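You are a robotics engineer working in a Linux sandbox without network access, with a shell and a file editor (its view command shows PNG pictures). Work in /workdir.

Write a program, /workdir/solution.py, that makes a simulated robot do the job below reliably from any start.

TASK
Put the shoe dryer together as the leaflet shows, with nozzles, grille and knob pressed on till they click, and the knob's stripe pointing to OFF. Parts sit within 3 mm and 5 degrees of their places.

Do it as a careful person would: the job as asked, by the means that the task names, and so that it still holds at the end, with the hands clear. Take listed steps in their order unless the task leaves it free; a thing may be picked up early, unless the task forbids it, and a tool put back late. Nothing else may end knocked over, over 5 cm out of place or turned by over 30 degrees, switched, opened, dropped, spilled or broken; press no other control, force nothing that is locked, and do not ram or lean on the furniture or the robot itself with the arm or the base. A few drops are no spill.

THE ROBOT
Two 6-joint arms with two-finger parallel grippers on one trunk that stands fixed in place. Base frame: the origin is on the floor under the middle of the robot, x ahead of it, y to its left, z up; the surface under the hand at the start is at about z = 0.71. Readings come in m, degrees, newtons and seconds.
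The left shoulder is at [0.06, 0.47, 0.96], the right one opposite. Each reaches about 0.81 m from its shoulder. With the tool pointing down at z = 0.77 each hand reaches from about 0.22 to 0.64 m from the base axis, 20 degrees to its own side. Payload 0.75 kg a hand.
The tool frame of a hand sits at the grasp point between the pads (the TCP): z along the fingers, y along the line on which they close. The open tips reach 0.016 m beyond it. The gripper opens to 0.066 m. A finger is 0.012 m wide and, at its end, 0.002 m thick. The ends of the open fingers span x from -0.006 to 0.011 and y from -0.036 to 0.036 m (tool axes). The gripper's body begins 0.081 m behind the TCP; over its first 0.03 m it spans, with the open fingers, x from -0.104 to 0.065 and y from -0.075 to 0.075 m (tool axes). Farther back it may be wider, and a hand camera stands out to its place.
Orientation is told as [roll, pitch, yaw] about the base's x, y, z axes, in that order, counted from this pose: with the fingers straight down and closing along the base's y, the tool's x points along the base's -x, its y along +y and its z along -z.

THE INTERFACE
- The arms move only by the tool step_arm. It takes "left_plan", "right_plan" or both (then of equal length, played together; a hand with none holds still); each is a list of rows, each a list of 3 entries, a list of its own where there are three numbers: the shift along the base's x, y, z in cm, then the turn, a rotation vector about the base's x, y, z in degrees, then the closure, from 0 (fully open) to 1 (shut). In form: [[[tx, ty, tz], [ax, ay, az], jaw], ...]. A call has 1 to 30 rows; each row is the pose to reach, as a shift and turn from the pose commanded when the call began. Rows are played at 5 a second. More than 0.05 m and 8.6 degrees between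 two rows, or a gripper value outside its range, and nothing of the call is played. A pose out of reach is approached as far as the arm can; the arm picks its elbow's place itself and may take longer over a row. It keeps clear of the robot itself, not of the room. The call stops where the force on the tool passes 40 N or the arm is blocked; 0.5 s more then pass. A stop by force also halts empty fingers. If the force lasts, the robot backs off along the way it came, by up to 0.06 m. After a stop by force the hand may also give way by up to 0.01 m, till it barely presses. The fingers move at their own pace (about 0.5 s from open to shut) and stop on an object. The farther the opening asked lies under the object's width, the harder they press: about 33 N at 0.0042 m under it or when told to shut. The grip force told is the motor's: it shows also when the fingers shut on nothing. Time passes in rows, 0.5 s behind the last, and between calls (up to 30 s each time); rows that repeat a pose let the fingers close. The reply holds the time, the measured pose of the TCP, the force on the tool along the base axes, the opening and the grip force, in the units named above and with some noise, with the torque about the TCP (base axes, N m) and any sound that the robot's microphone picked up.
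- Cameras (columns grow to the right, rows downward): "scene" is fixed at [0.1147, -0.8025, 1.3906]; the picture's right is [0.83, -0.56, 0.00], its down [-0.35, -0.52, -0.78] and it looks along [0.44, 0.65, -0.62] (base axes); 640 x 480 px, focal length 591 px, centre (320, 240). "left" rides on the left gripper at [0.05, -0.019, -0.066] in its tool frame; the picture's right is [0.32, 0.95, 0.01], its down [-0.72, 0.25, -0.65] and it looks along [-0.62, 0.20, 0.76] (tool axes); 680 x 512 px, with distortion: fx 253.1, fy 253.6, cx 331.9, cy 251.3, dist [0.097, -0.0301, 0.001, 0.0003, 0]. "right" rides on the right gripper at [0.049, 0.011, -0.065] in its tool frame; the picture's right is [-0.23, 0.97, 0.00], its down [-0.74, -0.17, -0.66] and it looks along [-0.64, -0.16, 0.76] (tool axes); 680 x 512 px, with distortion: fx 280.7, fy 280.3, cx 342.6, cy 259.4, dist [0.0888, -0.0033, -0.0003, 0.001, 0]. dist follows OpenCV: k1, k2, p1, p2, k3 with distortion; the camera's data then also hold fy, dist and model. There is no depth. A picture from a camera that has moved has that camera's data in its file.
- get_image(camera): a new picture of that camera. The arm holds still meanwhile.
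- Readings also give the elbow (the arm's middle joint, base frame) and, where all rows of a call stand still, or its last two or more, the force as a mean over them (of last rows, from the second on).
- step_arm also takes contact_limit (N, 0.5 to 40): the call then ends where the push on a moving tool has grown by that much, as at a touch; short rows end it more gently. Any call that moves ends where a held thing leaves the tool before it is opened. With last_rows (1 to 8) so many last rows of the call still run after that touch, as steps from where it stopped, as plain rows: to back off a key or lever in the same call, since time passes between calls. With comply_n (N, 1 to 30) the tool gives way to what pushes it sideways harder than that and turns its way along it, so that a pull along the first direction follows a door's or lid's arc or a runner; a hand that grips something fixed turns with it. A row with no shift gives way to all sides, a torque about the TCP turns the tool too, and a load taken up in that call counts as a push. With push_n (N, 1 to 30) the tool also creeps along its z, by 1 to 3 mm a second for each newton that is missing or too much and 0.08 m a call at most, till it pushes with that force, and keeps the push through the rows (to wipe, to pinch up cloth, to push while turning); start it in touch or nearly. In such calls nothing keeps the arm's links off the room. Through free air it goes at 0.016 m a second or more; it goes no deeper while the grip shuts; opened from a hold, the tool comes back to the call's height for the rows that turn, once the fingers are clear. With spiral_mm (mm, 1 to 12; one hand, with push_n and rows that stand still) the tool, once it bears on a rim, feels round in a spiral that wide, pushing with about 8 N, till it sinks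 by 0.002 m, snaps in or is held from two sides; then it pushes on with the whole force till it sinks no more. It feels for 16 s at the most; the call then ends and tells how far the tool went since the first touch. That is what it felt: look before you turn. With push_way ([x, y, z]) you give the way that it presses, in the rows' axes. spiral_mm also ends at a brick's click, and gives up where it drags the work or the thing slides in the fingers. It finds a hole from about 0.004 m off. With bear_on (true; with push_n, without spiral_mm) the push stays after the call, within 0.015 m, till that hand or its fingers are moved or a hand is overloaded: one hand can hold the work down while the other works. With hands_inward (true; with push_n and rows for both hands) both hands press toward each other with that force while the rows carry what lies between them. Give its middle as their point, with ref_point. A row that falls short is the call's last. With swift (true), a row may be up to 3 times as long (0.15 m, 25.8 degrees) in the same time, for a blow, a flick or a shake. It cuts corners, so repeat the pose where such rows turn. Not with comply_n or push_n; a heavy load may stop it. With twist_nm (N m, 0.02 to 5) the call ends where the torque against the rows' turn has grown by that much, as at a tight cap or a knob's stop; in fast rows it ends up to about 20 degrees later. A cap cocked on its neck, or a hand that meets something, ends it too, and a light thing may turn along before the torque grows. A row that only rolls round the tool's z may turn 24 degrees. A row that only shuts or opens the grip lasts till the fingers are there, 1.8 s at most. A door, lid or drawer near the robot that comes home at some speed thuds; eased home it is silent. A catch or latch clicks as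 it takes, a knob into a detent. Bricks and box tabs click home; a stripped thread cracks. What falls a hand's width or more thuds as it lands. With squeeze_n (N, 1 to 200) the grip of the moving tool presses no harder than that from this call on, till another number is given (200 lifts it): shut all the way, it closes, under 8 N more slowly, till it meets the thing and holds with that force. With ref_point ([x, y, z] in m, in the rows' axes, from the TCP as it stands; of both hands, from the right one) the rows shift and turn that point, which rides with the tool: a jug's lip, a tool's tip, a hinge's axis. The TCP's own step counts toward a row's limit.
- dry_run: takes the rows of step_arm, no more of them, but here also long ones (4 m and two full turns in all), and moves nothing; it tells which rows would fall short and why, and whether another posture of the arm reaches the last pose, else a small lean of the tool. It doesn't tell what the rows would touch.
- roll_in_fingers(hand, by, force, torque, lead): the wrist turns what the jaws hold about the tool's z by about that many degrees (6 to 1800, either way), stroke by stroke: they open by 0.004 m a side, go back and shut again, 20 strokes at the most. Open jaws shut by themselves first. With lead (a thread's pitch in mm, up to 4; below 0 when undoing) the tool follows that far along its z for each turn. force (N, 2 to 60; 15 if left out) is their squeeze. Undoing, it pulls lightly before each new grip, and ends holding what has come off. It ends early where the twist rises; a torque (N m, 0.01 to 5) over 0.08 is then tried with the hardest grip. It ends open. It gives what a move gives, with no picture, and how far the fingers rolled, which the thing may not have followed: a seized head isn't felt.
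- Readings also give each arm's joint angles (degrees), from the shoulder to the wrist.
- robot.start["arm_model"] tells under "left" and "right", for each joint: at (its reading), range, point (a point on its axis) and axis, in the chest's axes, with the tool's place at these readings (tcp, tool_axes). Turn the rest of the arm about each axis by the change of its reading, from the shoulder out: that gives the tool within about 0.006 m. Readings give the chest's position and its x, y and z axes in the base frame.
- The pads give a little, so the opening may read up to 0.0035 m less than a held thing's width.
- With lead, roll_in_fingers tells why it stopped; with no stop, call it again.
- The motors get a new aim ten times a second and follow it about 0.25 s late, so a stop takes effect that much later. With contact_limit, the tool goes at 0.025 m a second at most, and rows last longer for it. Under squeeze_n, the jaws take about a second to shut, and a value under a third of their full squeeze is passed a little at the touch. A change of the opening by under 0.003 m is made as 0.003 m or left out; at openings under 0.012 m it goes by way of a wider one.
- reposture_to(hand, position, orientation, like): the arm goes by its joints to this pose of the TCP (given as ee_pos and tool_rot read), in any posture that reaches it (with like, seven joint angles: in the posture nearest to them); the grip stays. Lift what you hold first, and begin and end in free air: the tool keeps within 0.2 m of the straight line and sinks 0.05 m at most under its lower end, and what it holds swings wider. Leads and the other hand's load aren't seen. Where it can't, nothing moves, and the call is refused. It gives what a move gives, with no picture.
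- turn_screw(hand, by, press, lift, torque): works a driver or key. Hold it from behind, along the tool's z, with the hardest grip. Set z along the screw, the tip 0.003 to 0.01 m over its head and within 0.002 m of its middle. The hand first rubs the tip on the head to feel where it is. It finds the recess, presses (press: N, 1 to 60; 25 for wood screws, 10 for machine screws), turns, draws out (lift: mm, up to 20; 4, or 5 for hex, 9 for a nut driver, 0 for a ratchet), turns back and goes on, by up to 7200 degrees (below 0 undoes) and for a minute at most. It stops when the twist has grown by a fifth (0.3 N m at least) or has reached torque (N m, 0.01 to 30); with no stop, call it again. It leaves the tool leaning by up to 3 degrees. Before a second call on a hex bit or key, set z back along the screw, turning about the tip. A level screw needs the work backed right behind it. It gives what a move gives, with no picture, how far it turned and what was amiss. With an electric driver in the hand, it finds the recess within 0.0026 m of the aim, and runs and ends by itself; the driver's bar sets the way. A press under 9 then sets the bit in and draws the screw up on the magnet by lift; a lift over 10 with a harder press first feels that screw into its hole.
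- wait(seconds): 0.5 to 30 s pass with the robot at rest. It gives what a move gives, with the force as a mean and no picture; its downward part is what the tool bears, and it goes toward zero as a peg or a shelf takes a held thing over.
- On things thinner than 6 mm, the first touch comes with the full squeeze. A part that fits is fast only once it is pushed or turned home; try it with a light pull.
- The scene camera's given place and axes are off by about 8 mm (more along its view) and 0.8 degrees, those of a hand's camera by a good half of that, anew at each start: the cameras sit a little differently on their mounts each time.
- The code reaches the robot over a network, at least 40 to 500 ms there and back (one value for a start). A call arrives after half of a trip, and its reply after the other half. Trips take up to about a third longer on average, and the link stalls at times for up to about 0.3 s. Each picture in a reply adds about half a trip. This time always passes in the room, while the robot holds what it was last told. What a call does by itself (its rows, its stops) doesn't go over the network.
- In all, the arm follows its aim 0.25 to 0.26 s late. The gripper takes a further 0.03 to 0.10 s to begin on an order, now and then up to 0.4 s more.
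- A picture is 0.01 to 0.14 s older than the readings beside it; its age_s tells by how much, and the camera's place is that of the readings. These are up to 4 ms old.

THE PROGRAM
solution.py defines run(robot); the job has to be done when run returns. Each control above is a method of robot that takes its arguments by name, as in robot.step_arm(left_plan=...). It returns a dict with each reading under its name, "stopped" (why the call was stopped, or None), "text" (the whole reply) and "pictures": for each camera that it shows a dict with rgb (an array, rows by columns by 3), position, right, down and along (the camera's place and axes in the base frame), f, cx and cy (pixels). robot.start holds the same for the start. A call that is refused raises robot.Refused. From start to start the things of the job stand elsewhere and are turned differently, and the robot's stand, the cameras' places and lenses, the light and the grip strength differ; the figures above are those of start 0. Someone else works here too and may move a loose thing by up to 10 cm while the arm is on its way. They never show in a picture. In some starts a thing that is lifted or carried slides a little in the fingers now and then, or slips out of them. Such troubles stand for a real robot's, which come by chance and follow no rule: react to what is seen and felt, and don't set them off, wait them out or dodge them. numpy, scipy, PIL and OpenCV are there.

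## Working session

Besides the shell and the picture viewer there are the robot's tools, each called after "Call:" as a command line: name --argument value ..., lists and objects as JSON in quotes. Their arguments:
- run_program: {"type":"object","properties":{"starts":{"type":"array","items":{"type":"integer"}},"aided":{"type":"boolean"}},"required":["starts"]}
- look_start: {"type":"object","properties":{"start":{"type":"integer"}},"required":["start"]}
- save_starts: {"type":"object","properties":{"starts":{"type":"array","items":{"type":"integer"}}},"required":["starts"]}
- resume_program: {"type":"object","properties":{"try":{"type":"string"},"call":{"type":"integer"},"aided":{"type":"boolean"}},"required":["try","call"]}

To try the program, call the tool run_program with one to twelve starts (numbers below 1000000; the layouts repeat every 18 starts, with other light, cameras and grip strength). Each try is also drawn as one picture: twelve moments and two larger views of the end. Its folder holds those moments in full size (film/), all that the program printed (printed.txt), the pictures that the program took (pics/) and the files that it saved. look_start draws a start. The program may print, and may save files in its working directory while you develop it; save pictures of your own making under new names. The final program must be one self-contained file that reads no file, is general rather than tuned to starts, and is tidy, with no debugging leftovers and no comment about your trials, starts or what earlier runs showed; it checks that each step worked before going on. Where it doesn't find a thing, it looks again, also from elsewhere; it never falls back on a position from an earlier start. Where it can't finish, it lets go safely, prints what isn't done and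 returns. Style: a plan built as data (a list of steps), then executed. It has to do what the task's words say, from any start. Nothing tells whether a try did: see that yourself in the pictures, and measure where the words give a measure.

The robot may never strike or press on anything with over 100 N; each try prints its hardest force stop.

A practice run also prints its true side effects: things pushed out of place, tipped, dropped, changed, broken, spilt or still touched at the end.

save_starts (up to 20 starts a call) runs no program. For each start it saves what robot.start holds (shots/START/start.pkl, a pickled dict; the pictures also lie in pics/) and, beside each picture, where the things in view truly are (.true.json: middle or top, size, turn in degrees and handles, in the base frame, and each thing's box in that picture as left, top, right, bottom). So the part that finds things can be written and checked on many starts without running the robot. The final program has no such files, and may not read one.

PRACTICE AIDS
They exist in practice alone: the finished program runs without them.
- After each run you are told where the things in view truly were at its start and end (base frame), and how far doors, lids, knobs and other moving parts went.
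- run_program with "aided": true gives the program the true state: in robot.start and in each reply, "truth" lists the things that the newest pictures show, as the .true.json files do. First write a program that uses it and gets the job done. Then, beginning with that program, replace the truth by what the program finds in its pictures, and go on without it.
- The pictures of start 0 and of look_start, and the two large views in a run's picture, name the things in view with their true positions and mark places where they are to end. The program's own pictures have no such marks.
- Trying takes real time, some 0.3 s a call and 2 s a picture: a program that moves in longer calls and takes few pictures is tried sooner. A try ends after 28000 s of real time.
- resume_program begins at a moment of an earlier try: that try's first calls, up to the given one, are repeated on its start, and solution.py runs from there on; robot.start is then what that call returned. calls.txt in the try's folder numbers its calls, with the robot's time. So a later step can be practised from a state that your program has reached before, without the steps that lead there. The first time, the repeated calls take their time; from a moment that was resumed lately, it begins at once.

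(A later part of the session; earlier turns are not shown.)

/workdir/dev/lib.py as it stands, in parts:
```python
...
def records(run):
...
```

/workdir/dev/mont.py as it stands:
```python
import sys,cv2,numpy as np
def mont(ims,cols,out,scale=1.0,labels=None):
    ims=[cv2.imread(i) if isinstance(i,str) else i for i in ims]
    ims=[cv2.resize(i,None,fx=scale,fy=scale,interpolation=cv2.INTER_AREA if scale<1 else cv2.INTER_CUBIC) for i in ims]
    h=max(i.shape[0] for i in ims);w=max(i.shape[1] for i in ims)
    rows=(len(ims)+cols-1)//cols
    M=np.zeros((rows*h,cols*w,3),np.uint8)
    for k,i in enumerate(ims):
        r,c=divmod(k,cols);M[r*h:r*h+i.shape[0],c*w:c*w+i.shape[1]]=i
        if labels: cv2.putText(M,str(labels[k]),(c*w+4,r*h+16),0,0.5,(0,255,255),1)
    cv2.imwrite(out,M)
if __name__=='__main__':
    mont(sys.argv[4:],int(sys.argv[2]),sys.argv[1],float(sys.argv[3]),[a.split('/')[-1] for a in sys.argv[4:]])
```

```bash
cd /workdir && cat src/e_find.py src/f_room.py
```

```text
# ---------------------------------------------------------------- finding things

WORK_AREA = ((0.16, -0.68), (0.6, 1.32))     # corner and size
SLIDING = [12, 12, 8, 0.5, 0.5, 6, 0]       # leeways for fit()
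RESTING = [9, 9, 6, 15, 15, 25, 0]


def best_views(views, point, count, size=0.02):
    """The nearest pictures that show a place whole."""
    corners = point + size * np.r_[np.eye(3), -np.eye(3)]
    shares = [view.shows(view.project(corners)).mean() for view in views]
    order = sorted(range(len(views)), key=lambda k: length(views[k].eye - point) / (shares[k] + 1e-3))
    return [views[k] for k in order[:count] if shares[k] > 0.3]


def overlay(views, ground, measure):
    """The mean over pictures of a measure taken on a level grid: what lies at that level adds up."""
    total, weight = 0, 0.1
    for view in views:
        plan, worth = view.from_above(ground)
        worth = cv2.erode(worth, np.ones((3, 3), "u1"))
        total, weight = total + worth * measure(view, plan.astype("f4")), weight + worth
    return total / weight


def peaks(heat, apart, count, least):
    cells = np.argwhere((heat == ndimage.maximum_filter(heat, apart)) & (heat > least))
    return sorted(map(tuple, cells), key=lambda cell: -heat[cell])[:count]


def bar_filter(heat, half, margin, heading):
    """The mean in a turned rectangle around each cell, less the mean in a margin round it; in cells."""
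    reach = int(np.hypot(*half) + 1.5 * margin)
    x, y = np.mgrid[-reach:reach + 1, -reach:reach + 1]
    beyond = np.maximum(np.abs(x * np.cos(heading) + y * np.sin(heading)) - half[0],
                        np.abs(y * np.cos(heading) - x * np.sin(heading)) - half[1])
    inner = np.clip(0.5 - beyond, 0, 1)
    outer = np.clip(margin + 0.5 - beyond, 0, 1) - inner
    return cv2.filter2D(heat.astype("f4"), -1, inner / inner.sum() - outer / outer.sum(),
                        borderType=cv2.BORDER_CONSTANT)


def base_guesses(views, table):
    """Poses at which a white block of the base's size stands, the likeliest first."""
    def whiteness(view, plan):
        glare = np.percentile(view.rgb[::8, ::8, 1], 97)
        return view.likeness(plan, None) * np.clip(3 * plan[..., 1] / glare - 1.2, 0, 1)

    step = 4 * MM
    ground = ground_grid(*WORK_AREA, step, table + 0.9 * DECK_HEIGHT)
    white = overlay(views, ground, whiteness)
    headings = np.arange(-90, 90, 3) * DEG
    heat = np.array([bar_filter(white, BASE.half[:2] / step, 6, heading) for heading in headings])
    places = [shift(*ground[cell][:2], table + DECK_HEIGHT) @ turn("z", headings[heat.argmax(0)[cell]])
              for cell in peaks(heat.max(0), 15, 2, 0.1)]
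    offsets = sorted(itertools.product((0, -0.01, 0.01), repeat=2), key=np.linalg.norm)
    return [place @ shift(*offset) @ turn("z", half_turn)
            for offset in offsets for place in places for half_turn in (0, np.pi)]


def edge_directions(view, plan):
    """Edges as complex numbers: their strength, and twice the direction across them."""
    smooth = cv2.GaussianBlur(plan, (0, 0), 0.7)
    slope = cv2.Sobel(smooth, -1, 0, 1) + 1j * cv2.Sobel(smooth, -1, 1, 0)
    doubled = (slope * slope) @ np.ones(3, "f4") / (8 * smooth[..., 1] + 320) ** 2
    return doubled / (np.abs(doubled) + 0.08 ** 2)


def stances(kind):
    """The ways in which a part can rest on the table."""
    upright = [np.eye(4)] if kind.two_ended else [np.eye(4), turn("x", np.pi)]
    headings = turn("z", np.arange(0, 180 if kind.two_ended else 360, 45) * DEG)
    if kind.is_round:
        return upright + [*(headings @ turn("y", np.pi / 2))]
    return [heading @ side for side in (np.eye(4), turn("x", np.pi / 2), turn("y", np.pi / 2))
            for heading in headings]


class Search:
    """Looks for loose parts in a set of pictures."""

    def __init__(self, views, table, scale, area=WORK_AREA):
        self.views, self.table, self.scale, self.area = views, table, scale, area
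        self.edge_maps = []

    def tint_map(self, kind, height):
        ground = ground_grid(*self.area, 3 * MM, self.table + height)
        return ground, overlay(self.views, ground, lambda view, plan: view.likeness(plan, kind.tint))

    def blob_guesses(self, kind):
        ground, heat = self.tint_map(kind, 0.02)
        heat = ndimage.gaussian_filter(heat, 3) - 0.7 * ndimage.gaussian_filter(heat, 9)
        return [(ground[cell], stances(kind)) for cell in peaks(heat, 9, 9, 0.1)]

    def pipe_guesses(self):
        ground, low = self.tint_map(PIPE, 0.018)
        upright = np.minimum(low, self.tint_map(PIPE, 0.1)[1]) * self.tint_map(PIPE, 0.06)[1]
        headings = np.arange(0, 180, 7.5) * DEG
        lying = np.array([bar_filter(low, (19, 4.5), 3, heading) for heading in headings])
        return ([(ground[cell], [np.eye(4)]) for cell in peaks(ndimage.gaussian_filter(upright, 2.5), 9, 6, 0.1)]
                + [(ground[cell], [turn("z", headings[lying.argmax(0)[cell]]) @ turn("y", np.pi / 2)])
                   for cell in peaks(lying.max(0), 9, 6, 0.35)])

    def ring_guesses(self, kind):
        step = 1.5 * MM
        if not self.edge_maps:
            for height in (0.017, 0.022, 0.027):
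                ground = ground_grid(*self.area, step, self.table + height)
                self.edge_maps.append((ground, overlay(self.views, ground, edge_directions)))
        x, y = np.mgrid[-24:25, -24:25]
        ring = np.exp(-0.5 * (np.hypot(x, y) - kind.half[0] * self.scale / step) ** 2)
        ring = ring / ring.sum() * np.exp(2j * np.arctan2(y, x))
        heat = np.max([sum(cv2.filter2D(part(edges).astype("f4"), -1, part(ring).astype("f4"))
                           for part in (np.real, np.imag)) for _, edges in self.edge_maps], 0)
        return [(self.edge_maps[0][0][cell], stances(kind)[:2]) for cell in peaks(heat, 17, 12, 0.08)]

    def stripe_guesses(self):
        def brightness(_, plan):
            level = np.log(plan.min(-1) + 15)
            return level - cv2.morphologyEx(level, cv2.MORPH_OPEN, np.ones((6, 6), "u1"))

        guesses, headings = [], np.arange(0, 180, 15) * DEG
        for height in (0.019, 0.027):
            ground = ground_grid(*self.area, 1.5 * MM, self.table + height)
            bright = overlay(self.views, ground, brightness)
            heat = np.array([bar_filter(bright, (4.3, 1.2), 4, heading) for heading in headings])
            for cell, back in itertools.product(peaks(heat.max(0), 21, 3, 0.2), (0, np.pi)):
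                rest = turn("z", headings[heat.argmax(0)[cell]] + back)
                guesses.append((ground[cell] - STRIPE.at[0] * rest[:3, 0], [rest]))
        return guesses

    def find(self, kind, others, count=1):
        """Up to so many parts of a kind that are not among the others, the surest first."""
        guesses = (self.pipe_guesses() if kind is PIPE else self.blob_guesses(kind) if kind.tint else
                   self.ring_guesses(kind) + (self.stripe_guesses() if kind is KNOB else []))
        tried = []
        for place, rests in guesses:
            views = best_views(self.views, place, 7)
            if not views or any(length(other.centre - place) < 0.02 for other in others):
                continue
            body = Body(kind, np.eye(4), self.scale)
            poses = [shift(*place[:2], self.table + 5 * MM + body.moved_to(rest).depth()) @ rest for rest in rests]
            body = best_fit(body, poses, views, RESTING, others)
            if body.match > 0.25:
                tried.append((best_fit(body, body.pose @ wobbles(kind), views, RESTING, others), views))
        found = []
        while tried and len(found) < count:
            ratings = [rating(body, views, [*others, *found]) for body, views in tried]
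            self.log = getattr(self, 'log', []) + [np.sort(ratings)[::-1][:2]]  # DEV
            if max(ratings) < 0.27:
                break
            found.append(tried.pop(int(np.argmax(ratings)))[0])
        return found


def wobbles(kind):
    """Small turns, and an about-turn, that get a fit out of a false rest."""
    tips = [turn(axis, angle * DEG) for axis in "xy" for angle in (-18, 18)] if kind is not PIPE else []
    return np.array([np.eye(4), *tips] + ([] if kind.two_ended else [turn("x", np.pi)]))


def rating(body, views, others):
    """How surely a fitted body is there: by its edges, and by the colours in its outline."""
    if any(other.distance(body.centre) < 4 * MM or length(other.centre - body.centre) < 0.02 for other in others):
        return 0.0
    shares = []
    for view in views:
        points = body.edges(view, others)[0]
        points = np.vstack([body.centre + (points - body.centre) * part for part in (0.4, 0.65, 0.9)])
        pixels = view.project(points)
        if body.kind is KNOB and (view.eye - body.centre) @ body.pose[:3, 2] > 0:
            stripe = to_world(body.pose, STRIPE.at + np.outer([-4, 0, 4], [MM, 0, 0]))
            gaps = length(np.cross(stripe[:, None] - view.eye, unit(points - view.eye)))
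            pixels = pixels[gaps.min(0) > 4.5 * MM]
        if len(pixels) > 20:
            colours = sample(view.rgb, pixels)
            fitting = view.likeness(colours, body.kind.tint)
            if not body.kind.tint:
                fitting = 1 - 4 * fitting * (colours[:, 2] > 1.7 * np.percentile(colours[:, 2], 40) + 12)
            shares.append(fitting.mean())
    return body.match * np.clip(np.percentile(shares, 60) / 0.8, 0, 1) if shares else 0.0


# ---------------------------------------------------------------- free space

# The hand as balls (x, y, z, radius) in the tool's axes; a finger's y counts outward from its pad.
FINGER_BALLS = np.array([[-1, 1, 15.5, 1.5], [6.5, 1, 15.5, 1.5], [-4, 4, 5, 3], [7, 4, 5, 3],
                         [-7, 8, -8, 5], [7.5, 8, -8, 5], [-10.5, 12, -22, 7.5], [8, 12, -22, 7.5],
                         [-13.5, 15, -40, 11.5], [11.5, 15, -40, 11.5], [-17, 16, -60, 16],
                         [12, 16, -60, 16], [-4, 20, -88, 23]]) * MM
PALM_BALLS = np.array([[0, 35, -108, 28], [0, -35, -108, 28], [0, 0, -108, 28], [0, 0, -140, 35],
                       [0, 0, -172, 33], [-50, 0, -105, 24], [-80, 0, -107, 28], [35, 0, -100, 18]]) * MM
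BOARD = 8 * MM
TRUNK = (np.array([0.0, 0, 0.85]), np.array([0.17, 0.6, 0.04]))      # middle and half size


def box_distance(beyond):
    """The distance from a box, given how far points lie beyond each pair of its faces."""
    return length(np.maximum(beyond, 0)) + np.minimum(beyond.max(-1), 0)


def arm_balls(arm, q, width):
    """Middles (... x n x 3) and radii of balls that cover fingers, hand and forearm."""
    fingers = FINGER_BALLS + [0, width / 2, 0, 0]
    camera = np.array([57, 15 * arm.sign, -75, 19]) * MM
    hand = np.vstack([fingers, fingers * [1, -1, 1, 1], PALM_BALLS, camera])
    elbow, wrist, tool = arm.links(q)
    forearm = np.linspace(wrist[..., :3, 3], elbow[..., :3, 3], 7, axis=-2)[..., :5, :]
    return np.concatenate([to_world(tool, hand[:, :3]), forearm], -2), np.r_[hand[:, 3], [0.036] * 5]


def part_balls(body):
    """Middles and radii of balls that cover a part, in its own frame."""
    radius = body.half[:2].max()
    reach = max(0, body.half[2] - 0.6 * radius)
    count = 1 + int(np.ceil(1.5 * reach / radius))
    return np.outer(np.linspace(-reach, reach, count), UP), np.full(count, radius)


class Room:
    """What is known of the table and of all that stands on it."""

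    CELL = 3 * MM

    def __init__(self, base):
        self.base, self.parts = base, []
        self.table = base.centre[2] - DECK_HEIGHT * base.scale
        self.ground = ground_grid(*WORK_AREA, self.CELL, self.table + BOARD)
        self.boards = self.flat = self.clutter = None

    @property
    def bodies(self):
        return [self.base, *self.parts]

    def besides(self, *bodies):
        return [body for body in self.bodies if body not in bodies]

    def chart(self, views, cloud):
        """Map the boards, the places flat enough to set a part down, and the other things."""
        def woodiness(view, plan):
            hue, saturation = hue_and_saturation(plan / view.arm.white)
            return ((np.abs(hue - 66 * DEG) < 15 * DEG) & (saturation > 0.55 * view.arm.wood)
                    & (plan[..., 0] > np.percentile(view.rgb[::8, ::8, 0], 60)))

        wood = overlay(views, self.ground, woodiness) > 0.55
        wood = ndimage.binary_opening(ndimage.binary_fill_holes(wood), iterations=6)
        patches, count = ndimage.label(wood)
        places = (np.array([body.centre for body in self.bodies]) - self.ground[0, 0])[:, 1::-1] / self.CELL
        among = cv2.fillConvexPoly(np.zeros(wood.shape, "u1"), cv2.convexHull(places.astype("i4")), 1) > 0
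        self.boards = np.zeros(wood.shape, "u1")
        for patch in (patches == k + 1 for k in range(count)):
            if (patch & among).sum() > 500:
                outline = cv2.boxPoints(cv2.minAreaRect(np.argwhere(patch)[:, ::-1].astype("f4")))
                cv2.fillConvexPoly(self.boards, np.round(outline).astype("i4"), 1)
        self.flat = self.CELL * (ndimage.distance_transform_edt(self.boards)
                                 + ndimage.distance_transform_edt(1 - self.boards)) * among
        self.boards = cv2.dilate(self.boards, np.ones((3, 3), "u1"))
        cloud = cloud[(cloud[:, 2] > self.table + 2 * BOARD) & (cloud[:, 0] > WORK_AREA[0][0] + 0.05)]
        cloud = cloud[np.min([body.distance(cloud) for body in self.bodies], 0) > 0.012]
        company = KDTree(cloud).query_ball_point(cloud, 0.015, return_length=True)
        self.clutter = KDTree(cloud[company >= 8])

    def floor(self, points):
        """The height of the table or board under points."""
        cells = (points - self.ground[0, 0])[..., 1::-1] / self.CELL
        return self.table + BOARD * sample(self.boards, cells)

    def gaps(self, points, bodies):
        """The distance of points from the table, the robot's trunk and the given bodies."""
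        gaps = np.minimum(points[..., 2] - self.floor(points),
                          box_distance(np.abs(points - TRUNK[0]) - TRUNK[1]))
        for body in bodies:
            near = length(points - body.centre) < length(body.half) + 0.07
            if near.any():
                local = np.abs(to_local(body.pose, points[near]))
                if body.kind.is_round:
                    local = np.c_[length(local[:, :2]), np.zeros(len(local)), local[:, 2]]
                gaps[near] = np.minimum(gaps[near], body.distance(points[near]) if body.kind is BASE
                                        else box_distance(local - body.half))
        return gaps

    def clutter_gaps(self, points):
        """The distance of points from features seen on other things; a rough guide only."""
        return self.clutter.query(points, distance_upper_bound=0.08)[0] - 0.01

    def crowding(self, arm, q, width, bodies):
        """A cost for postures that come close to things; infinite where they would touch."""
        middles, radii = arm_balls(arm, q, width)
        wanted = np.minimum(4 * MM + 0.7 * radii, 0.018)
        room = (self.gaps(middles, bodies) - radii) / wanted
        tightest = room.min(-1)
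        rough = np.clip(1 - (self.clutter_gaps(middles) - radii) / wanted, 0, 1).max(-1)
        return np.where(tightest > 0.2, 4 * np.clip(1 - tightest, 0, 1) ** 2 + 2 * rough ** 2, np.inf)

    def route(self, arm, goal, load=None):
        """Postures that lead the arm, with what it holds, over everything to a goal."""
        def lifted(q, height):
            reach = length((arm.tool_at(q)[:3, 3] - arm.shoulder)[:2])
            angle = height / max(reach, 0.3)
            return np.clip(q + angle * np.array([0, -1.5, 0.5, 0, 0.8, 0]), JOINT_LOW, JOINT_HIGH)

        def strain(corners):
            q = resampled(np.array([arm.q, *corners]), 61)
            middles, radii = arm_balls(arm, q, arm.width if load else OPENING)
            if load:
                own, sizes = part_balls(load)
                carried = to_world(arm.tool_at(q) @ inverse(arm.tool) @ load.pose, own)
                middles, radii = np.concatenate([middles, carried], 1), np.r_[radii, sizes]
            gaps = np.minimum(self.gaps(middles, self.besides(load)), self.clutter_gaps(middles) + 0.01) - radii
            gone = np.minimum(gaps[0] + 0.3 * length(middles - middles[0]),
                              gaps[-1] + 0.3 * length(middles - middles[-1]))
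            shortfall = np.maximum(np.minimum(gone - 3 * MM, 0.03) - gaps, 0)
            return shortfall.max() + 3 * max(0, min(gaps[[0, -1]].min(), 0.012) - gaps.min())

        routes = []
        for out, back in sorted(itertools.product((0, 0.04, 0.09, 0.15, 0.22), repeat=2), key=sum):
            corners = [lifted(q, height) for q, height in ((arm.q, out), (goal, back)) if height] + [goal]
            routes.append((strain(corners), len(routes), corners))
            if routes[-1][0] == 0:
                break
        trace("route", routes[-1][:2], min(routes)[:2])  # DEV
        return min(routes)[2]

    def spots(self, part, count):
        """Flat, roomy places for setting a part down, some way apart."""
        cells = self.ground[::3, ::3][self.flat[::3, ::3] > length(part.half) + 8 * MM]
        raised = cells + 0.02 * UP
        room = np.min([self.clutter_gaps(raised), *(body.distance(raised) for body in self.besides(part))], 0)
        worth = np.where(room > length(part.half) + 0.015,
                         np.minimum(room, 0.09) - 0.25 * np.abs(cells[:, 1]) - 0.1 * np.abs(cells[:, 0] - 0.35), -1)
        spots = []
        while len(spots) < count and len(worth) and worth.max() > -1:
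            spots.append(cells[worth.argmax()])
            worth[length(cells - spots[-1]) < 0.06] = -1
        return [np.r_[spot[:2], self.floor(spot)] for spot in spots]
```

```bash
cd /workdir && cat dev/lib.py dev/rec.py dev/e2.py dev/t_find.py dev/t_room.py dev/par.sh dev/mkcal.py
```

```text
import glob,sys,pickle,time
exec(compile(''.join(open(f).read() for f in sorted(glob.glob('/workdir/src/*.py'))),'/tmp/_all.py','exec'))
open('/tmp/_all.py','w').write(''.join(open(f).read() for f in sorted(glob.glob('/workdir/src/*.py'))))
sys.path.insert(0,'/workdir/dev')
from mont import mont
np.set_printoptions(precision=2,suppress=True,linewidth=200,floatmode='fixed',sign=' ')
class FakeRobot:
    def __init__(s,start): s.start=start
import os,json
def records(run):
    out=[]
    with open(f'/workdir/runs/{run}/rec.pkl','rb') as f:
        while True:
            try: out.append(pickle.load(f))
            except Exception: break
    files=[f for f in sorted(glob.glob(f'/workdir/runs/{run}/pics/*.png'),key=lambda f:int(os.path.basename(f).split('_')[0])) if not os.path.basename(f).startswith('000')]
    k=0
    for name,kw,r in out:
        if name=='get_image' and k<len(files): r['file']=files[k];k+=1
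    return out
def picture(kw,r):
    p=dict(r['pictures'][kw['camera']]);p['rgb']=np.ascontiguousarray(cv2.imread(r['file'])[...,::-1]);return p
def layout_run(n): return ('008' if n<6 else '009')+f'_start{n}'
def dataset(n):
    run=layout_run(n) if isinstance(n,int) else n
    R=records(run);arms={h:Arm(FakeRobot(R[0][2]),h) for h in('left','right')}
    f=f'/workdir/runs/{run}/errors.npy'
    if os.path.exists(f):
        for a,e in zip(arms.values(),np.load(f)): a.correct(e)
    V=[];truth={}
    for name,kw,r in R:
        for t in r.get('truth') or []:
            if not any(k[0]==t['name'] and np.linalg.norm(np.subtract(k[1],t['centre']))<.015 for k in truth): truth[t['name'],tuple(t['centre'])]=t
        if 'time_s' in r:
            for a in arms.values(): a.read(r)
        if name=='get_image': V.append(View(arms[kw['camera']],picture(kw,r)))
    return list(arms.values()),V,list(truth.values())
def commands(R):
    """yield (index, side, arm, aims per row, reply) for step_arm calls"""
    arms={h:Arm(FakeRobot(R[0][2]),h) for h in('left','right')};cmd={}
    for i,(name,kw,r) in enumerate(R):
        if not isinstance(r,dict): continue
        if name=='reposture_to':
            T=shift(*kw['position']);T[:3,:3]=Rotation.from_euler('xyz',kw['orientation'],True).as_matrix();cmd[kw['hand']]=T@turn('y',np.pi);arms[kw['hand']].read(r)
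        if name=='step_arm':
            h='left' if 'left_plan' in kw else 'right';a=arms[h];Ts=[]
            if h not in cmd: continue
            for s,t,j in kw[h+'_plan']:
                T=cmd[h].copy();T[:3,3]+=np.array(s)/100;T[:3,:3]=Rotation.from_rotvec(t,True).as_matrix()@T[:3,:3];Ts.append(T)
            cmd[h]=T;a.before=a.q;a.read(r)
            yield i,h,a,a.joints_for(np.array(Ts),True),r
def zoom(v,P,half,n=300,pts=None,gamma=.75):
    P=np.array(P,float);z=unit(P-v.eye);x=unit(np.cross(z,[0.001,0,1]));y=np.cross(z,x)
    a,b=np.meshgrid(*[np.linspace(-half,half,n)]*2)
    im=cv2.remap(v.rgb[...,::-1].copy(),v.project(P+a[...,None]*x+b[...,None]*y).astype('f4'),None,cv2.INTER_CUBIC)
    im=(255*(im/255)**gamma).astype('u1')
    if pts is not None and len(pts):
        d=pts-v.eye;d=d/(d@z)[:,None]*length(P-v.eye)
        for u,w in zip((d@x/half+1)/2*(n-1),(d@y/half+1)/2*(n-1)):
            if abs(u)<1e4 and abs(w)<1e4: cv2.circle(im,(int(u*8),int(w*8)),6,(0,0,255),-1,cv2.LINE_AA,3)
    return im
def nearest(V,P,k,r=.02):
    P=np.array(P);o=P+np.r_[np.eye(3),-np.eye(3)]*r
    return sorted([v for v in V if v.shows(v.project(o)).all()],key=lambda v:length(v.eye-P))[:k]

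# ---- dev recorder (not part of the final program)
import pickle as _pickle, traceback as _tb, time as _time
class _Rec:
    def __init__(s,robot):
        s._r=robot;s.start=robot.start;s.Refused=robot.Refused;s.n=0
        s._f=open('rec.pkl','wb');s._put('start',{},robot.start)
    def _put(s,name,kw,r):
        if isinstance(r,dict):
            r=dict(r);r['pictures']={c:{k:v for k,v in p.items() if k!='rgb'} for c,p in r.get('pictures',{}).items()}
        _pickle.dump((name,kw,r),s._f);s._f.flush()
    def __getattr__(s,name):
        def f(**kw):
            try: r=getattr(s._r,name)(**kw)
            except s.Refused as e: s._put(name,kw,str(e));raise
            s.n+=1;s.last=r;s._put(name,kw,r);return r
        return f
_run=run
def run(robot):
    global _ROBOT
    _ROBOT=_Rec(robot)
    try: _run(_ROBOT)
    except Exception: print(_tb.format_exc()[-900:])
    print('cpu %.0f s, calls %d'%(_time.process_time(),_ROBOT.n))
SURVEY=[(0.30,-0.12,0.98,0,0,30),(0.49,-0.08,0.91,0,20,20),(0.42,-0.13,0.94,-60,35,130),(0.36,-0.41,0.92,-60,40,110),(0.43,-0.51,0.92,-50,15,120),(0.36,-0.36,0.93,40,25,40),(0.50,-0.36,0.96,180,10,10),(0.44,-0.39,0.93,40,35,-110),(0.47,-0.15,0.94,110,40,-60),(0.38,-0.13,0.94,140,45,10),(0.5,-0.4,0.96,110,40,-50),(0.39,-0.38,0.91,160,35,0),(0.33,-0.44,0.97,110,40,-30)]
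def run(robot):
    arms=[Arm(robot,h) for h in('left','right')]
    D=np.array([t for t in robot.start['truth'] if t['name']=='shoe dryer'][0]['centre']) if any(t['name']=='shoe dryer' for t in robot.start['truth']) else np.array([.48,-.05,.75])
    park={a:a.joints_for(tool_pose([.33,-.55*a.sign,1.02],-15*DEG*a.sign,10*DEG)) for a in arms}
    for a in arms: a.follow([park[a]])
    rng=np.random.default_rng(0)
    for a in arms:
        for x,y,z,h,l,f in SURVEY:
            q=a.joints_for(tool_pose([x,y*a.sign,z],h*DEG*a.sign,l*DEG,(h-f)*DEG*a.sign))
            if a.leeway(q)<0: print('bad',x,y,q/DEG);continue
            a.follow([q]);robot.get_image(camera=a.side)
        for k in range(3):
            for it in range(20000):
                p=D+np.array([rng.uniform(-.03,.05),(k-1)*.06,.125])+rng.normal(size=3)*[1,1,0]*it*1e-5
                h,f=rng.uniform(-3,3),rng.uniform(-.9,.9)
                q=a.joints_for(tool_pose(p,h,rng.uniform(0,.5),h-f))
                if a.leeway(q)>.05 and abs(q[5])<2: a.follow([q]);robot.get_image(camera=a.side);break
        a.follow([a.q-[0,.25,0,0,0,0],park[a]])
from lib import *
cv2.setNumThreads(1)
KINDS={'scent cartridge':CARTRIDGE,'air filter':FILTER,'timer knob':KNOB,'filter grille':GRILLE,'drip cup':CUP,'air pipe':PIPE,'air nozzle':NOZZLE}
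for n in map(int,sys.argv[1:]):
    arms,V,tr=dataset(n)
    for a in arms: balance_colours(a,V)
    t=[t for t in tr if t['name']=='shoe dryer'][0];s=t['size'][0]/.24
    T0=shift(*t['centre'][:2],t['foot_top_z'][0]+DECK_HEIGHT*s)@turn('z',(t['yaw']+90)*DEG)
    t0=time.time();S=V[:13]+V[16:29];ms=[]
    for g in base_guesses(S,.71):
        B=Body(BASE,g,1.0);B=fit(B,best_views(S,B.centre,10,.05),[12,12,10,1,1,6,3],reaches=(14,9,5,3));ms.append(B.match)
        if B.match>.5: break
    print(n,len(ms),end=' | ')
    B=fit(B,best_views(V,B.centre,16,.05),[12,12,10,1,1,6,3],reaches=(5,3))
    se=Search(V,B.centre[2]-DECK_HEIGHT*B.scale,B.scale);out=[B]
    for K,c in((PIPE,4),(NOZZLE,4),(FILTER,1),(CARTRIDGE,1),(GRILLE,1),(CUP,4),(KNOB,1)):
        se.log=[];out+=se.find(K,out,c);print(K.name[:4],se.log[-1],end=' ')
    print(int(time.time()-t0),'s')
    for t in tr:
        if t['name'] not in KINDS: continue
        K=KINDS[t['name']];c=to_world(B.pose@inverse(T0),np.array(t['centre']))
        b=min([b for b in out if b.kind is K],key=lambda b:length(b.centre-c),default=B);tl=np.arccos(abs(b.pose[2,2]) if K.two_ended else b.pose[2,2])/DEG
        if length(b.centre-c)>.004 or abs(tl-t['tilt'])>5: print('   BAD',K.name,c,(b.centre-c)*1e3,t['tilt'],round(tl,1),b.match)
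    pickle.dump([(b.kind.name,b.pose,b.scale) for b in out],open(f'runs/{layout_run(n)}/fits.pkl','wb'))
    mont([zoom(v,b.centre,.03,160,b.edges(v,[B])[0]) for b in out[-1:] for v in best_views(V,b.centre,2)],1,f'view/k{n:02d}.png')
from lib import *
cv2.setNumThreads(1)
KN={k.name:k for k in(CARTRIDGE,FILTER,KNOB,GRILLE,CUP,PIPE,NOZZLE,BASE)}
for n in map(int,sys.argv[1:]):
    arms,V,tr=dataset(n)
    for a in arms: balance_colours(a,V)
    Bs=[Body(KN[k],p,s) for k,p,s in pickle.load(open(f'runs/{layout_run(n)}/fits.pkl','rb'))]
    C=Calibration(arms);C.add(V,.73)
    B=Bs[0];L=shift(*B.centre)@turn('z',np.arctan2(B.pose[1,0],B.pose[0,0]))@inverse(B.pose);C.reframe(L)
    for b in Bs:b.pose=L@b.pose
    cl=C.cloud()
    R=Room(Bs[0]);R.parts=Bs[1:];R.chart(V,cl)
    pickle.dump(([a.errors for a in arms],[(b.kind.name,b.pose,b.scale) for b in Bs],R.boards,R.flat,R.clutter,cl),open(f'runs/{layout_run(n)}/room.pkl','wb'))
    im=np.dstack([overlay(V,R.ground,lambda v,p:p[...,k]) for k in(2,1,0)]).astype('u1')
    im[cv2.Canny(R.boards*255,50,100)>0]=(0,255,0)
    for p in R.clutter.data: cv2.circle(im,tuple(((p-R.ground[0,0])[1::-1]/R.CELL).astype(int).tolist()),1,(0,0,255),-1)
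    for p in R.spots([b for b in Bs if b.kind is CUP][0],6): cv2.circle(im,tuple(((p-R.ground[0,0])[1::-1]/R.CELL).astype(int).tolist()),8,(255,255,0),1)
    cv2.imwrite(f'view/k{n:02d}.png',im[::-1,::-1])
#!/bin/bash
# run a per-layout dev script on all 18 layouts, two at a time
export OMP_NUM_THREADS=1 OPENBLAS_NUM_THREADS=1; cd /workdir
python $1 0 1 2 3 4 5 6 7 8 > /tmp/a.txt 2>&1 & python $1 9 10 11 12 13 14 15 16 17 > /tmp/b.txt 2>&1; wait; cat /tmp/a.txt /tmp/b.txt
from lib import *
cv2.setNumThreads(1)
for n in map(int,sys.argv[1:]):
    arms,V,tr=dataset(n)
    for a in arms:a.correct(np.zeros(18))
    for v in V:v.locate()
    t=time.time();C=Calibration(arms);C.add(V,.73);m=C.solve()
    np.save(f'runs/{layout_run(n)}/errors.npy',[a.errors for a in arms])
    cnt=np.zeros(len(V),int)
    for i,j,r in C.pairs: cnt[[i,j]]+=len(r)
    ref=np.array([v.tool for v in V]);refc=np.array([v.pose for v in V])
    C.pairs=[p for p in C.pairs if p[0]%16<13 and p[1]%16<13]
    for a in arms:a.correct(np.zeros(18))
    C.solve()
    T=np.array([v.tool for v in V]);A=T[:,:3,3];B=ref[:,:3,3]
    R,_=Rotation.align_vectors(B-B.mean(0),A-A.mean(0));e=R.apply(A-A.mean(0))-(B-B.mean(0))
    X=inverse(np.array([v.pose for v in V]))@T-inverse(refc)@ref
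    print(n,round(m,2),int(time.time()-t),'s n',cnt.sum()//2,'low',np.sort(cnt)[:3],'rms %.2f'%(np.sqrt((e**2).sum(1).mean())*1e3),X[0,:3,3]*1e3,X[-1,:3,3]*1e3,flush=True)
```

View /workdir/start0/pics/000_scene.png

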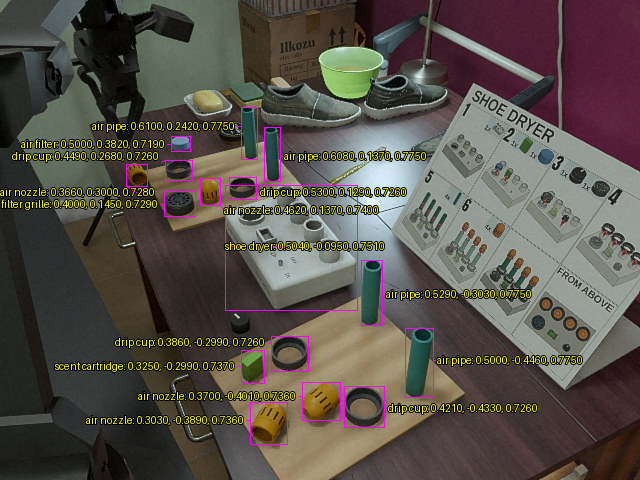

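```bash
cd /workdir && ls runs | tail -30 && python - <<'E'
import sys
sys.path.insert(0,'dev')
from lib import *
R=records('009_start6')
for i in (0,3,4,5):
    n,kw,r=R[i]
    print(n,{k:(v if k not in('truth','pictures') else '...') for k,v in r.items()})
print(R[0][2]['truth'][:3])
E
```

```text
002_start1
003_start0
005_start0
005_start1
006_start0
007_start14
007_start17
007_start32
008_start0
008_start1
008_start2
008_start3
008_start4
008_start5
009_start10
009_start11
009_start12
009_start13
009_start14
009_start15
009_start16
009_start17
009_start6
009_start7
009_start8
009_start9
start {'stopped': None, 'text': 'time_s: 0.0\nleft_ee_pos: [0.4029, 0.1095, 0.9662]\nleft_tool_rot: [0.6, 0.7, -0.2]\nleft_wrist_force: [-0.7, 0.4, -0.2]\nleft_moment: [0.01, 0.0, 0.02]\nleft_gripper_width: 0.066\nleft_grasp_force: 0.0\nleft_joint angles: [46.4, 30.0, 0.0, 64.6, 0.1, 86.3, 46.2]\nleft_elbow: [0.199, 0.324, 1.19]\nright_ee_pos: [0.3498, -0.2295, 1.0431]\nright_tool_rot: [-0.6, 0.6, -0.1]\nright_wrist_force: [0.4, 0.3, -0.4]\nright_moment: [-0.04, -0.02, 0.01]\nright_gripper_width: 0.066\nright_grasp_force: 0.1\nright_joint angles: [39.7, 3.9, 0.0, 88.5, -0.1, 88.5, 39.8]\nright_elbow: [0.1209, -0.4189, 1.2549]\nchest position: [-0.0, -0.0001, 0.9602]\nchest axes: [[1.0, -0.0001, 0.0], [0.0001, 1.0, 0.0], [0.0, 0.0, 1.0]]', 'time_s': 0.0, 'left_ee_pos': [0.4029, 0.1095, 0.9662], 'left_tool_rot': [0.6, 0.7, -0.2], 'left_wrist_force': [-0.7, 0.4, -0.2], 'left_moment': [0.01, 0.0, 0.02], 'left_gripper_width': 0.066, 'left_grasp_force': 0.0, 'left_joint angles': [46.4, 30.0, 0.0, 64.6, 0.1, 86.3, 46.2], 'left_elbow': [0.199, 0.324, 1.19], 'right_ee_pos': [0.3498, -0.2295, 1.0431], 'right_tool_rot': [-0.6, 0.6, -0.1], 'right_wrist_force': [0.4, 0.3, -0.4], 'right_moment': [-0.04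, -0.02, 0.01], 'right_gripper_width': 0.066, 'right_grasp_force': 0.1, 'right_joint angles': [39.7, 3.9, 0.0, 88.5, -0.1, 88.5, 39.8], 'right_elbow': [0.1209, -0.4189, 1.2549], 'chest position': [-0.0, -0.0001, 0.9602], 'chest axes': [[1.0, -0.0001, 0.0], [0.0001, 1.0, 0.0], [0.0, 0.0, 1.0]], 'truth': '...', 'pictures': '...', 'arm_model': {'left': {'at': [46.39, 30.0, 0.0, 64.62, 0.12, 86.27, 46.16], 'range': [[-175.0, 175.0], [-104.0, 70.0], [0.0, 0.0], [2.0, 178.0], [-175.0, 175.0], [-105.0, 126.0], [-175.0, 175.0]], 'point': [[0.06, 0.47, -0.048], [0.06, 0.47, 0.0], [0.06, 0.47, 0.0], [0.199, 0.324, 0.23], [0.3365, 0.1797, 0.2139], [0.4053, 0.1075, 0.2059], [0.404, 0.1085, 0.1012]], 'axis': [[0.0, 0.0, -1.0], [0.7241, 0.6897, 0.0], [0.0, 0.0, 0.0], [0.7241, 0.6897, 0.0], [-0.6875, 0.7217, 0.0805], [0.724, 0.6898, -0.0022], [0.0122, -0.0097, 0.9999]], 'slides': [False, False, False, False, False, False, False], 'tcp': [0.4029, 0.1095, 0.0062], 'tool_axes': [[-0.9999, 0.003, 0.0114], [0.0031, 0.9999, 0.0096], [-0.0114, 0.0097, -0.9999]]}, 'right': {'at': [39.71, 3.86, 0.0, 88.47, -0.07, 88.51, 39.76], 'range': [[-175.0, 175.0], [-104.0, 70.0], [0.0, 0.0], [2.0, 178.0], [-175.0, 175.0], [-105.0, 126.0], [-175.0, 175.0]], 'point': [[0.06, -0.47, -0.0481], [0.06, -0.47, 0.0], [0.06, -0.47, 0.0], [0.1212, -0.4191, 0.2953], [0.275, -0.2915, 0.2872], [0.3518, -0.2276, 0.2831], [0.3507, -0.2287, 0.1784]], 'axis': [[0.0, 0.0, 1.0], [-0.6389, 0.7693, 0.0], [0.0, 0.0, 0.0], [-0.6389, 0.7693, 0.0], [0.7687, 0.6384, -0.0406], [-0.6389, 0.7693, -0.0012], [-0.0105, -0.0104, -0.9999]], 'slides': [False, False, False, False, False, False, False], 'tcp': [0.3498, -0.2297, 0.0834], 'tool_axes': [[-1.0, 0.0018, 0.0097], [0.0017, 0.9999, -0.0104], [-0.0097, -0.0104, -0.9999]]}}}
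reposture_to {'stopped': None, 'text': 'time_s: 5.8\nleft_ee_pos: [0.3307, 0.5485, 1.0217]\nleft_tool_rot: [-0.1, -10.1, 15.1]\nleft_wrist_force: [6.0, 1.0, 2.7]\nleft_moment: [-0.05, 0.22, -0.01]\nleft_gripper_width: 0.066\nleft_grasp_force: 0.1\nleft_joint angles: [-16.4, -20.6, 0.0, 119.0, 0.4, 71.6, -1.5]\nleft_elbow: [0.0119, 0.456, 1.2618]\nright_ee_pos: [0.3497, -0.2295, 1.0431]\nright_tool_rot: [-0.6, 0.6, -0.1]\nright_wrist_force: [-1.0, -0.7, -1.8]\nright_moment: [0.1, -0.15, -0.02]\nright_gripper_width: 0.066\nright_grasp_force: 0.1\nright_joint angles: [39.7, 3.9, 0.0, 88.5, -0.1, 88.5, 39.8]\nright_elbow: [0.1209, -0.4189, 1.2549]\nchest position: [-0.0, -0.0001, 0.9602]\nchest axes: [[1.0, 0.0, 0.0], [0.0, 1.0, 0.0], [0.0, 0.0, 1.0]]', 'time_s': 5.8, 'left_ee_pos': [0.3307, 0.5485, 1.0217], 'left_tool_rot': [-0.1, -10.1, 15.1], 'left_wrist_force': [6.0, 1.0, 2.7], 'left_moment': [-0.05, 0.22, -0.01], 'left_gripper_width': 0.066, 'left_grasp_force': 0.1, 'left_joint angles': [-16.4, -20.6, 0.0, 119.0, 0.4, 71.6, -1.5], 'left_elbow': [0.0119, 0.456, 1.2618], 'right_ee_pos': [0.3497, -0.2295, 1.0431], 'right_tool_rot': [-0.6, 0.6, -0.1], 'right_wrist_force': [-1.0, -0.7, -1.8], 'right_moment': [0.1, -0.15, -0.02], 'right_gripper_width': 0.066, 'right_grasp_force': 0.1, 'right_joint angles': [39.7, 3.9, 0.0, 88.5, -0.1, 88.5, 39.8], 'right_elbow': [0.1209, -0.4189, 1.2549], 'chest position': [-0.0, -0.0001, 0.9602], 'chest axes': [[1.0, 0.0, 0.0], [0.0, 1.0, 0.0], [0.0, 0.0, 1.0]], 'truth': '...', 'pictures': '...'}
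step_arm {'stopped': None, 'text': "time_s: 8.9\nleft_ee_pos: [0.3307, 0.5485, 1.0218]\nleft_tool_rot: [-0.1, -10.2, 15.1]\nleft_wrist_force: [6.7, 1.3, 2.2]\nleft_moment: [0.0, 0.22, 0.05]\nleft_gripper_width: 0.066\nleft_grasp_force: 0.1\nleft_joint angles: [-16.4, -20.7, 0.0, 119.0, 0.4, 71.6, -1.5]\nleft_elbow: [0.0119, 0.456, 1.2618]\nright_ee_pos: [0.328, -0.5508, 1.0223]\nright_tool_rot: [0.0, -10.4, -14.9]\nright_wrist_force: [6.6, -0.6, 1.6]\nright_moment: [-0.01, 0.22, -0.02]\nright_gripper_width: 0.066\nright_grasp_force: 0.0\nright_joint angles: [-17.0, -21.2, 0.0, 119.3, 0.4, 71.5, -2.3]\nright_elbow: [0.009, -0.4551, 1.2611]\nright joints allow a turn about the tool's z of: [170.0, -170.0]\nchest position: [-0.0, -0.0001, 0.9602]\nchest axes: [[1.0, 0.0, 0.0], [0.0, 1.0, 0.0], [0.0, 0.0, 1.0]]", 'time_s': 8.9, 'left_ee_pos': [0.3307, 0.5485, 1.0218], 'left_tool_rot': [-0.1, -10.2, 15.1], 'left_wrist_force': [6.7, 1.3, 2.2], 'left_moment': [0.0, 0.22, 0.05], 'left_gripper_width': 0.066, 'left_grasp_force': 0.1, 'left_joint angles': [-16.4, -20.7, 0.0, 119.0, 0.4, 71.6, -1.5], 'left_elbow': [0.0119, 0.456, 1.2618], 'right_ee_pos': [0.328, -0.5508, 1.0223], 'right_tool_rot': [0.0, -10.4, -14.9], 'right_wrist_force': [6.6, -0.6, 1.6], 'right_moment': [-0.01, 0.22, -0.02], 'right_gripper_width': 0.066, 'right_grasp_force': 0.0, 'right_joint angles': [-17.0, -21.2, 0.0, 119.3, 0.4, 71.5, -2.3], 'right_elbow': [0.009, -0.4551, 1.2611], "right joints allow a turn about the tool's z of": [170.0, -170.0], 'chest position': [-0.0, -0.0001, 0.9602], 'chest axes': [[1.0, 0.0, 0.0], [0.0, 1.0, 0.0], [0.0, 0.0, 1.0]], 'truth': '...', 'pictures': '...'}
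step_arm {'stopped': None, 'text': "time_s: 12.7\nleft_ee_pos: [0.3008, 0.1206, 0.9798]\nleft_tool_rot: [0.4, 0.2, -30.0]\nleft_wrist_force: [-5.2, 8.0, -2.9]\nleft_moment: [-0.15, -0.11, 0.0]\nleft_gripper_width: 0.066\nleft_grasp_force: 0.0\nleft_joint angles: [55.6, 14.1, 0.0, 86.8, -0.3, 79.4, 25.5]\nleft_elbow: [0.134, 0.3619, 1.2359]\nright_ee_pos: [0.3279, -0.5508, 1.0223]\nright_tool_rot: [0.0, -10.4, -14.9]\nright_wrist_force: [6.9, -1.3, 2.5]\nright_moment: [0.01, 0.19, -0.03]\nright_gripper_width: 0.066\nright_grasp_force: 0.0\nright_joint angles: [-17.1, -21.2, 0.0, 119.4, 0.4, 71.5, -2.3]\nright_elbow: [0.009, -0.4542, 1.2611]\nleft joints allow a turn about the tool's z of: [200.0, -150.0]\nchest position: [-0.0, -0.0001, 0.9602]\nchest axes: [[1.0, 0.0, 0.0], [0.0, 1.0, 0.0], [0.0, 0.0, 1.0]]", 'time_s': 12.7, 'left_ee_pos': [0.3008, 0.1206, 0.9798], 'left_tool_rot': [0.4, 0.2, -30.0], 'left_wrist_force': [-5.2, 8.0, -2.9], 'left_moment': [-0.15, -0.11, 0.0], 'left_gripper_width': 0.066, 'left_grasp_force': 0.0, 'left_joint angles': [55.6, 14.1, 0.0, 86.8, -0.3, 79.4, 25.5], 'left_elbow': [0.134, 0.3619, 1.2359], 'right_ee_pos': [0.3279, -0.5508, 1.0223], 'right_tool_rot': [0.0, -10.4, -14.9], 'right_wrist_force': [6.9, -1.3, 2.5], 'right_moment': [0.01, 0.19, -0.03], 'right_gripper_width': 0.066, 'right_grasp_force': 0.0, 'right_joint angles': [-17.1, -21.2, 0.0, 119.4, 0.4, 71.5, -2.3], 'right_elbow': [0.009, -0.4542, 1.2611], "left joints allow a turn about the tool's z of": [200.0, -150.0], 'chest position': [-0.0, -0.0001, 0.9602], 'chest axes': [[1.0, 0.0, 0.0], [0.0, 1.0, 0.0], [0.0, 0.0, 1.0]], 'truth': '...', 'pictures': '...'}
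[{'name': 'shoe dryer', 'centre': [0.459, -0.177, 0.75], 'size': [0.248, 0.159, 0.085], 'yaw': -96.0, 'tilt': 0, 'foot_top_z': [0.707, 0.792]}, {'name': 'drip cup', 'centre': [0.478, 0.211, 0.724], 'size': [0.056, 0.053, 0.018], 'yaw': -82.0, 'tilt': 0, 'foot_top_z': [0.715, 0.733]}, {'name': 'air pipe', 'centre': [0.555, 0.14, 0.774], 'size': [0.028, 0.028, 0.119], 'yaw': 73.0, 'tilt': 0, 'foot_top_z': [0.715, 0.834]}]
```

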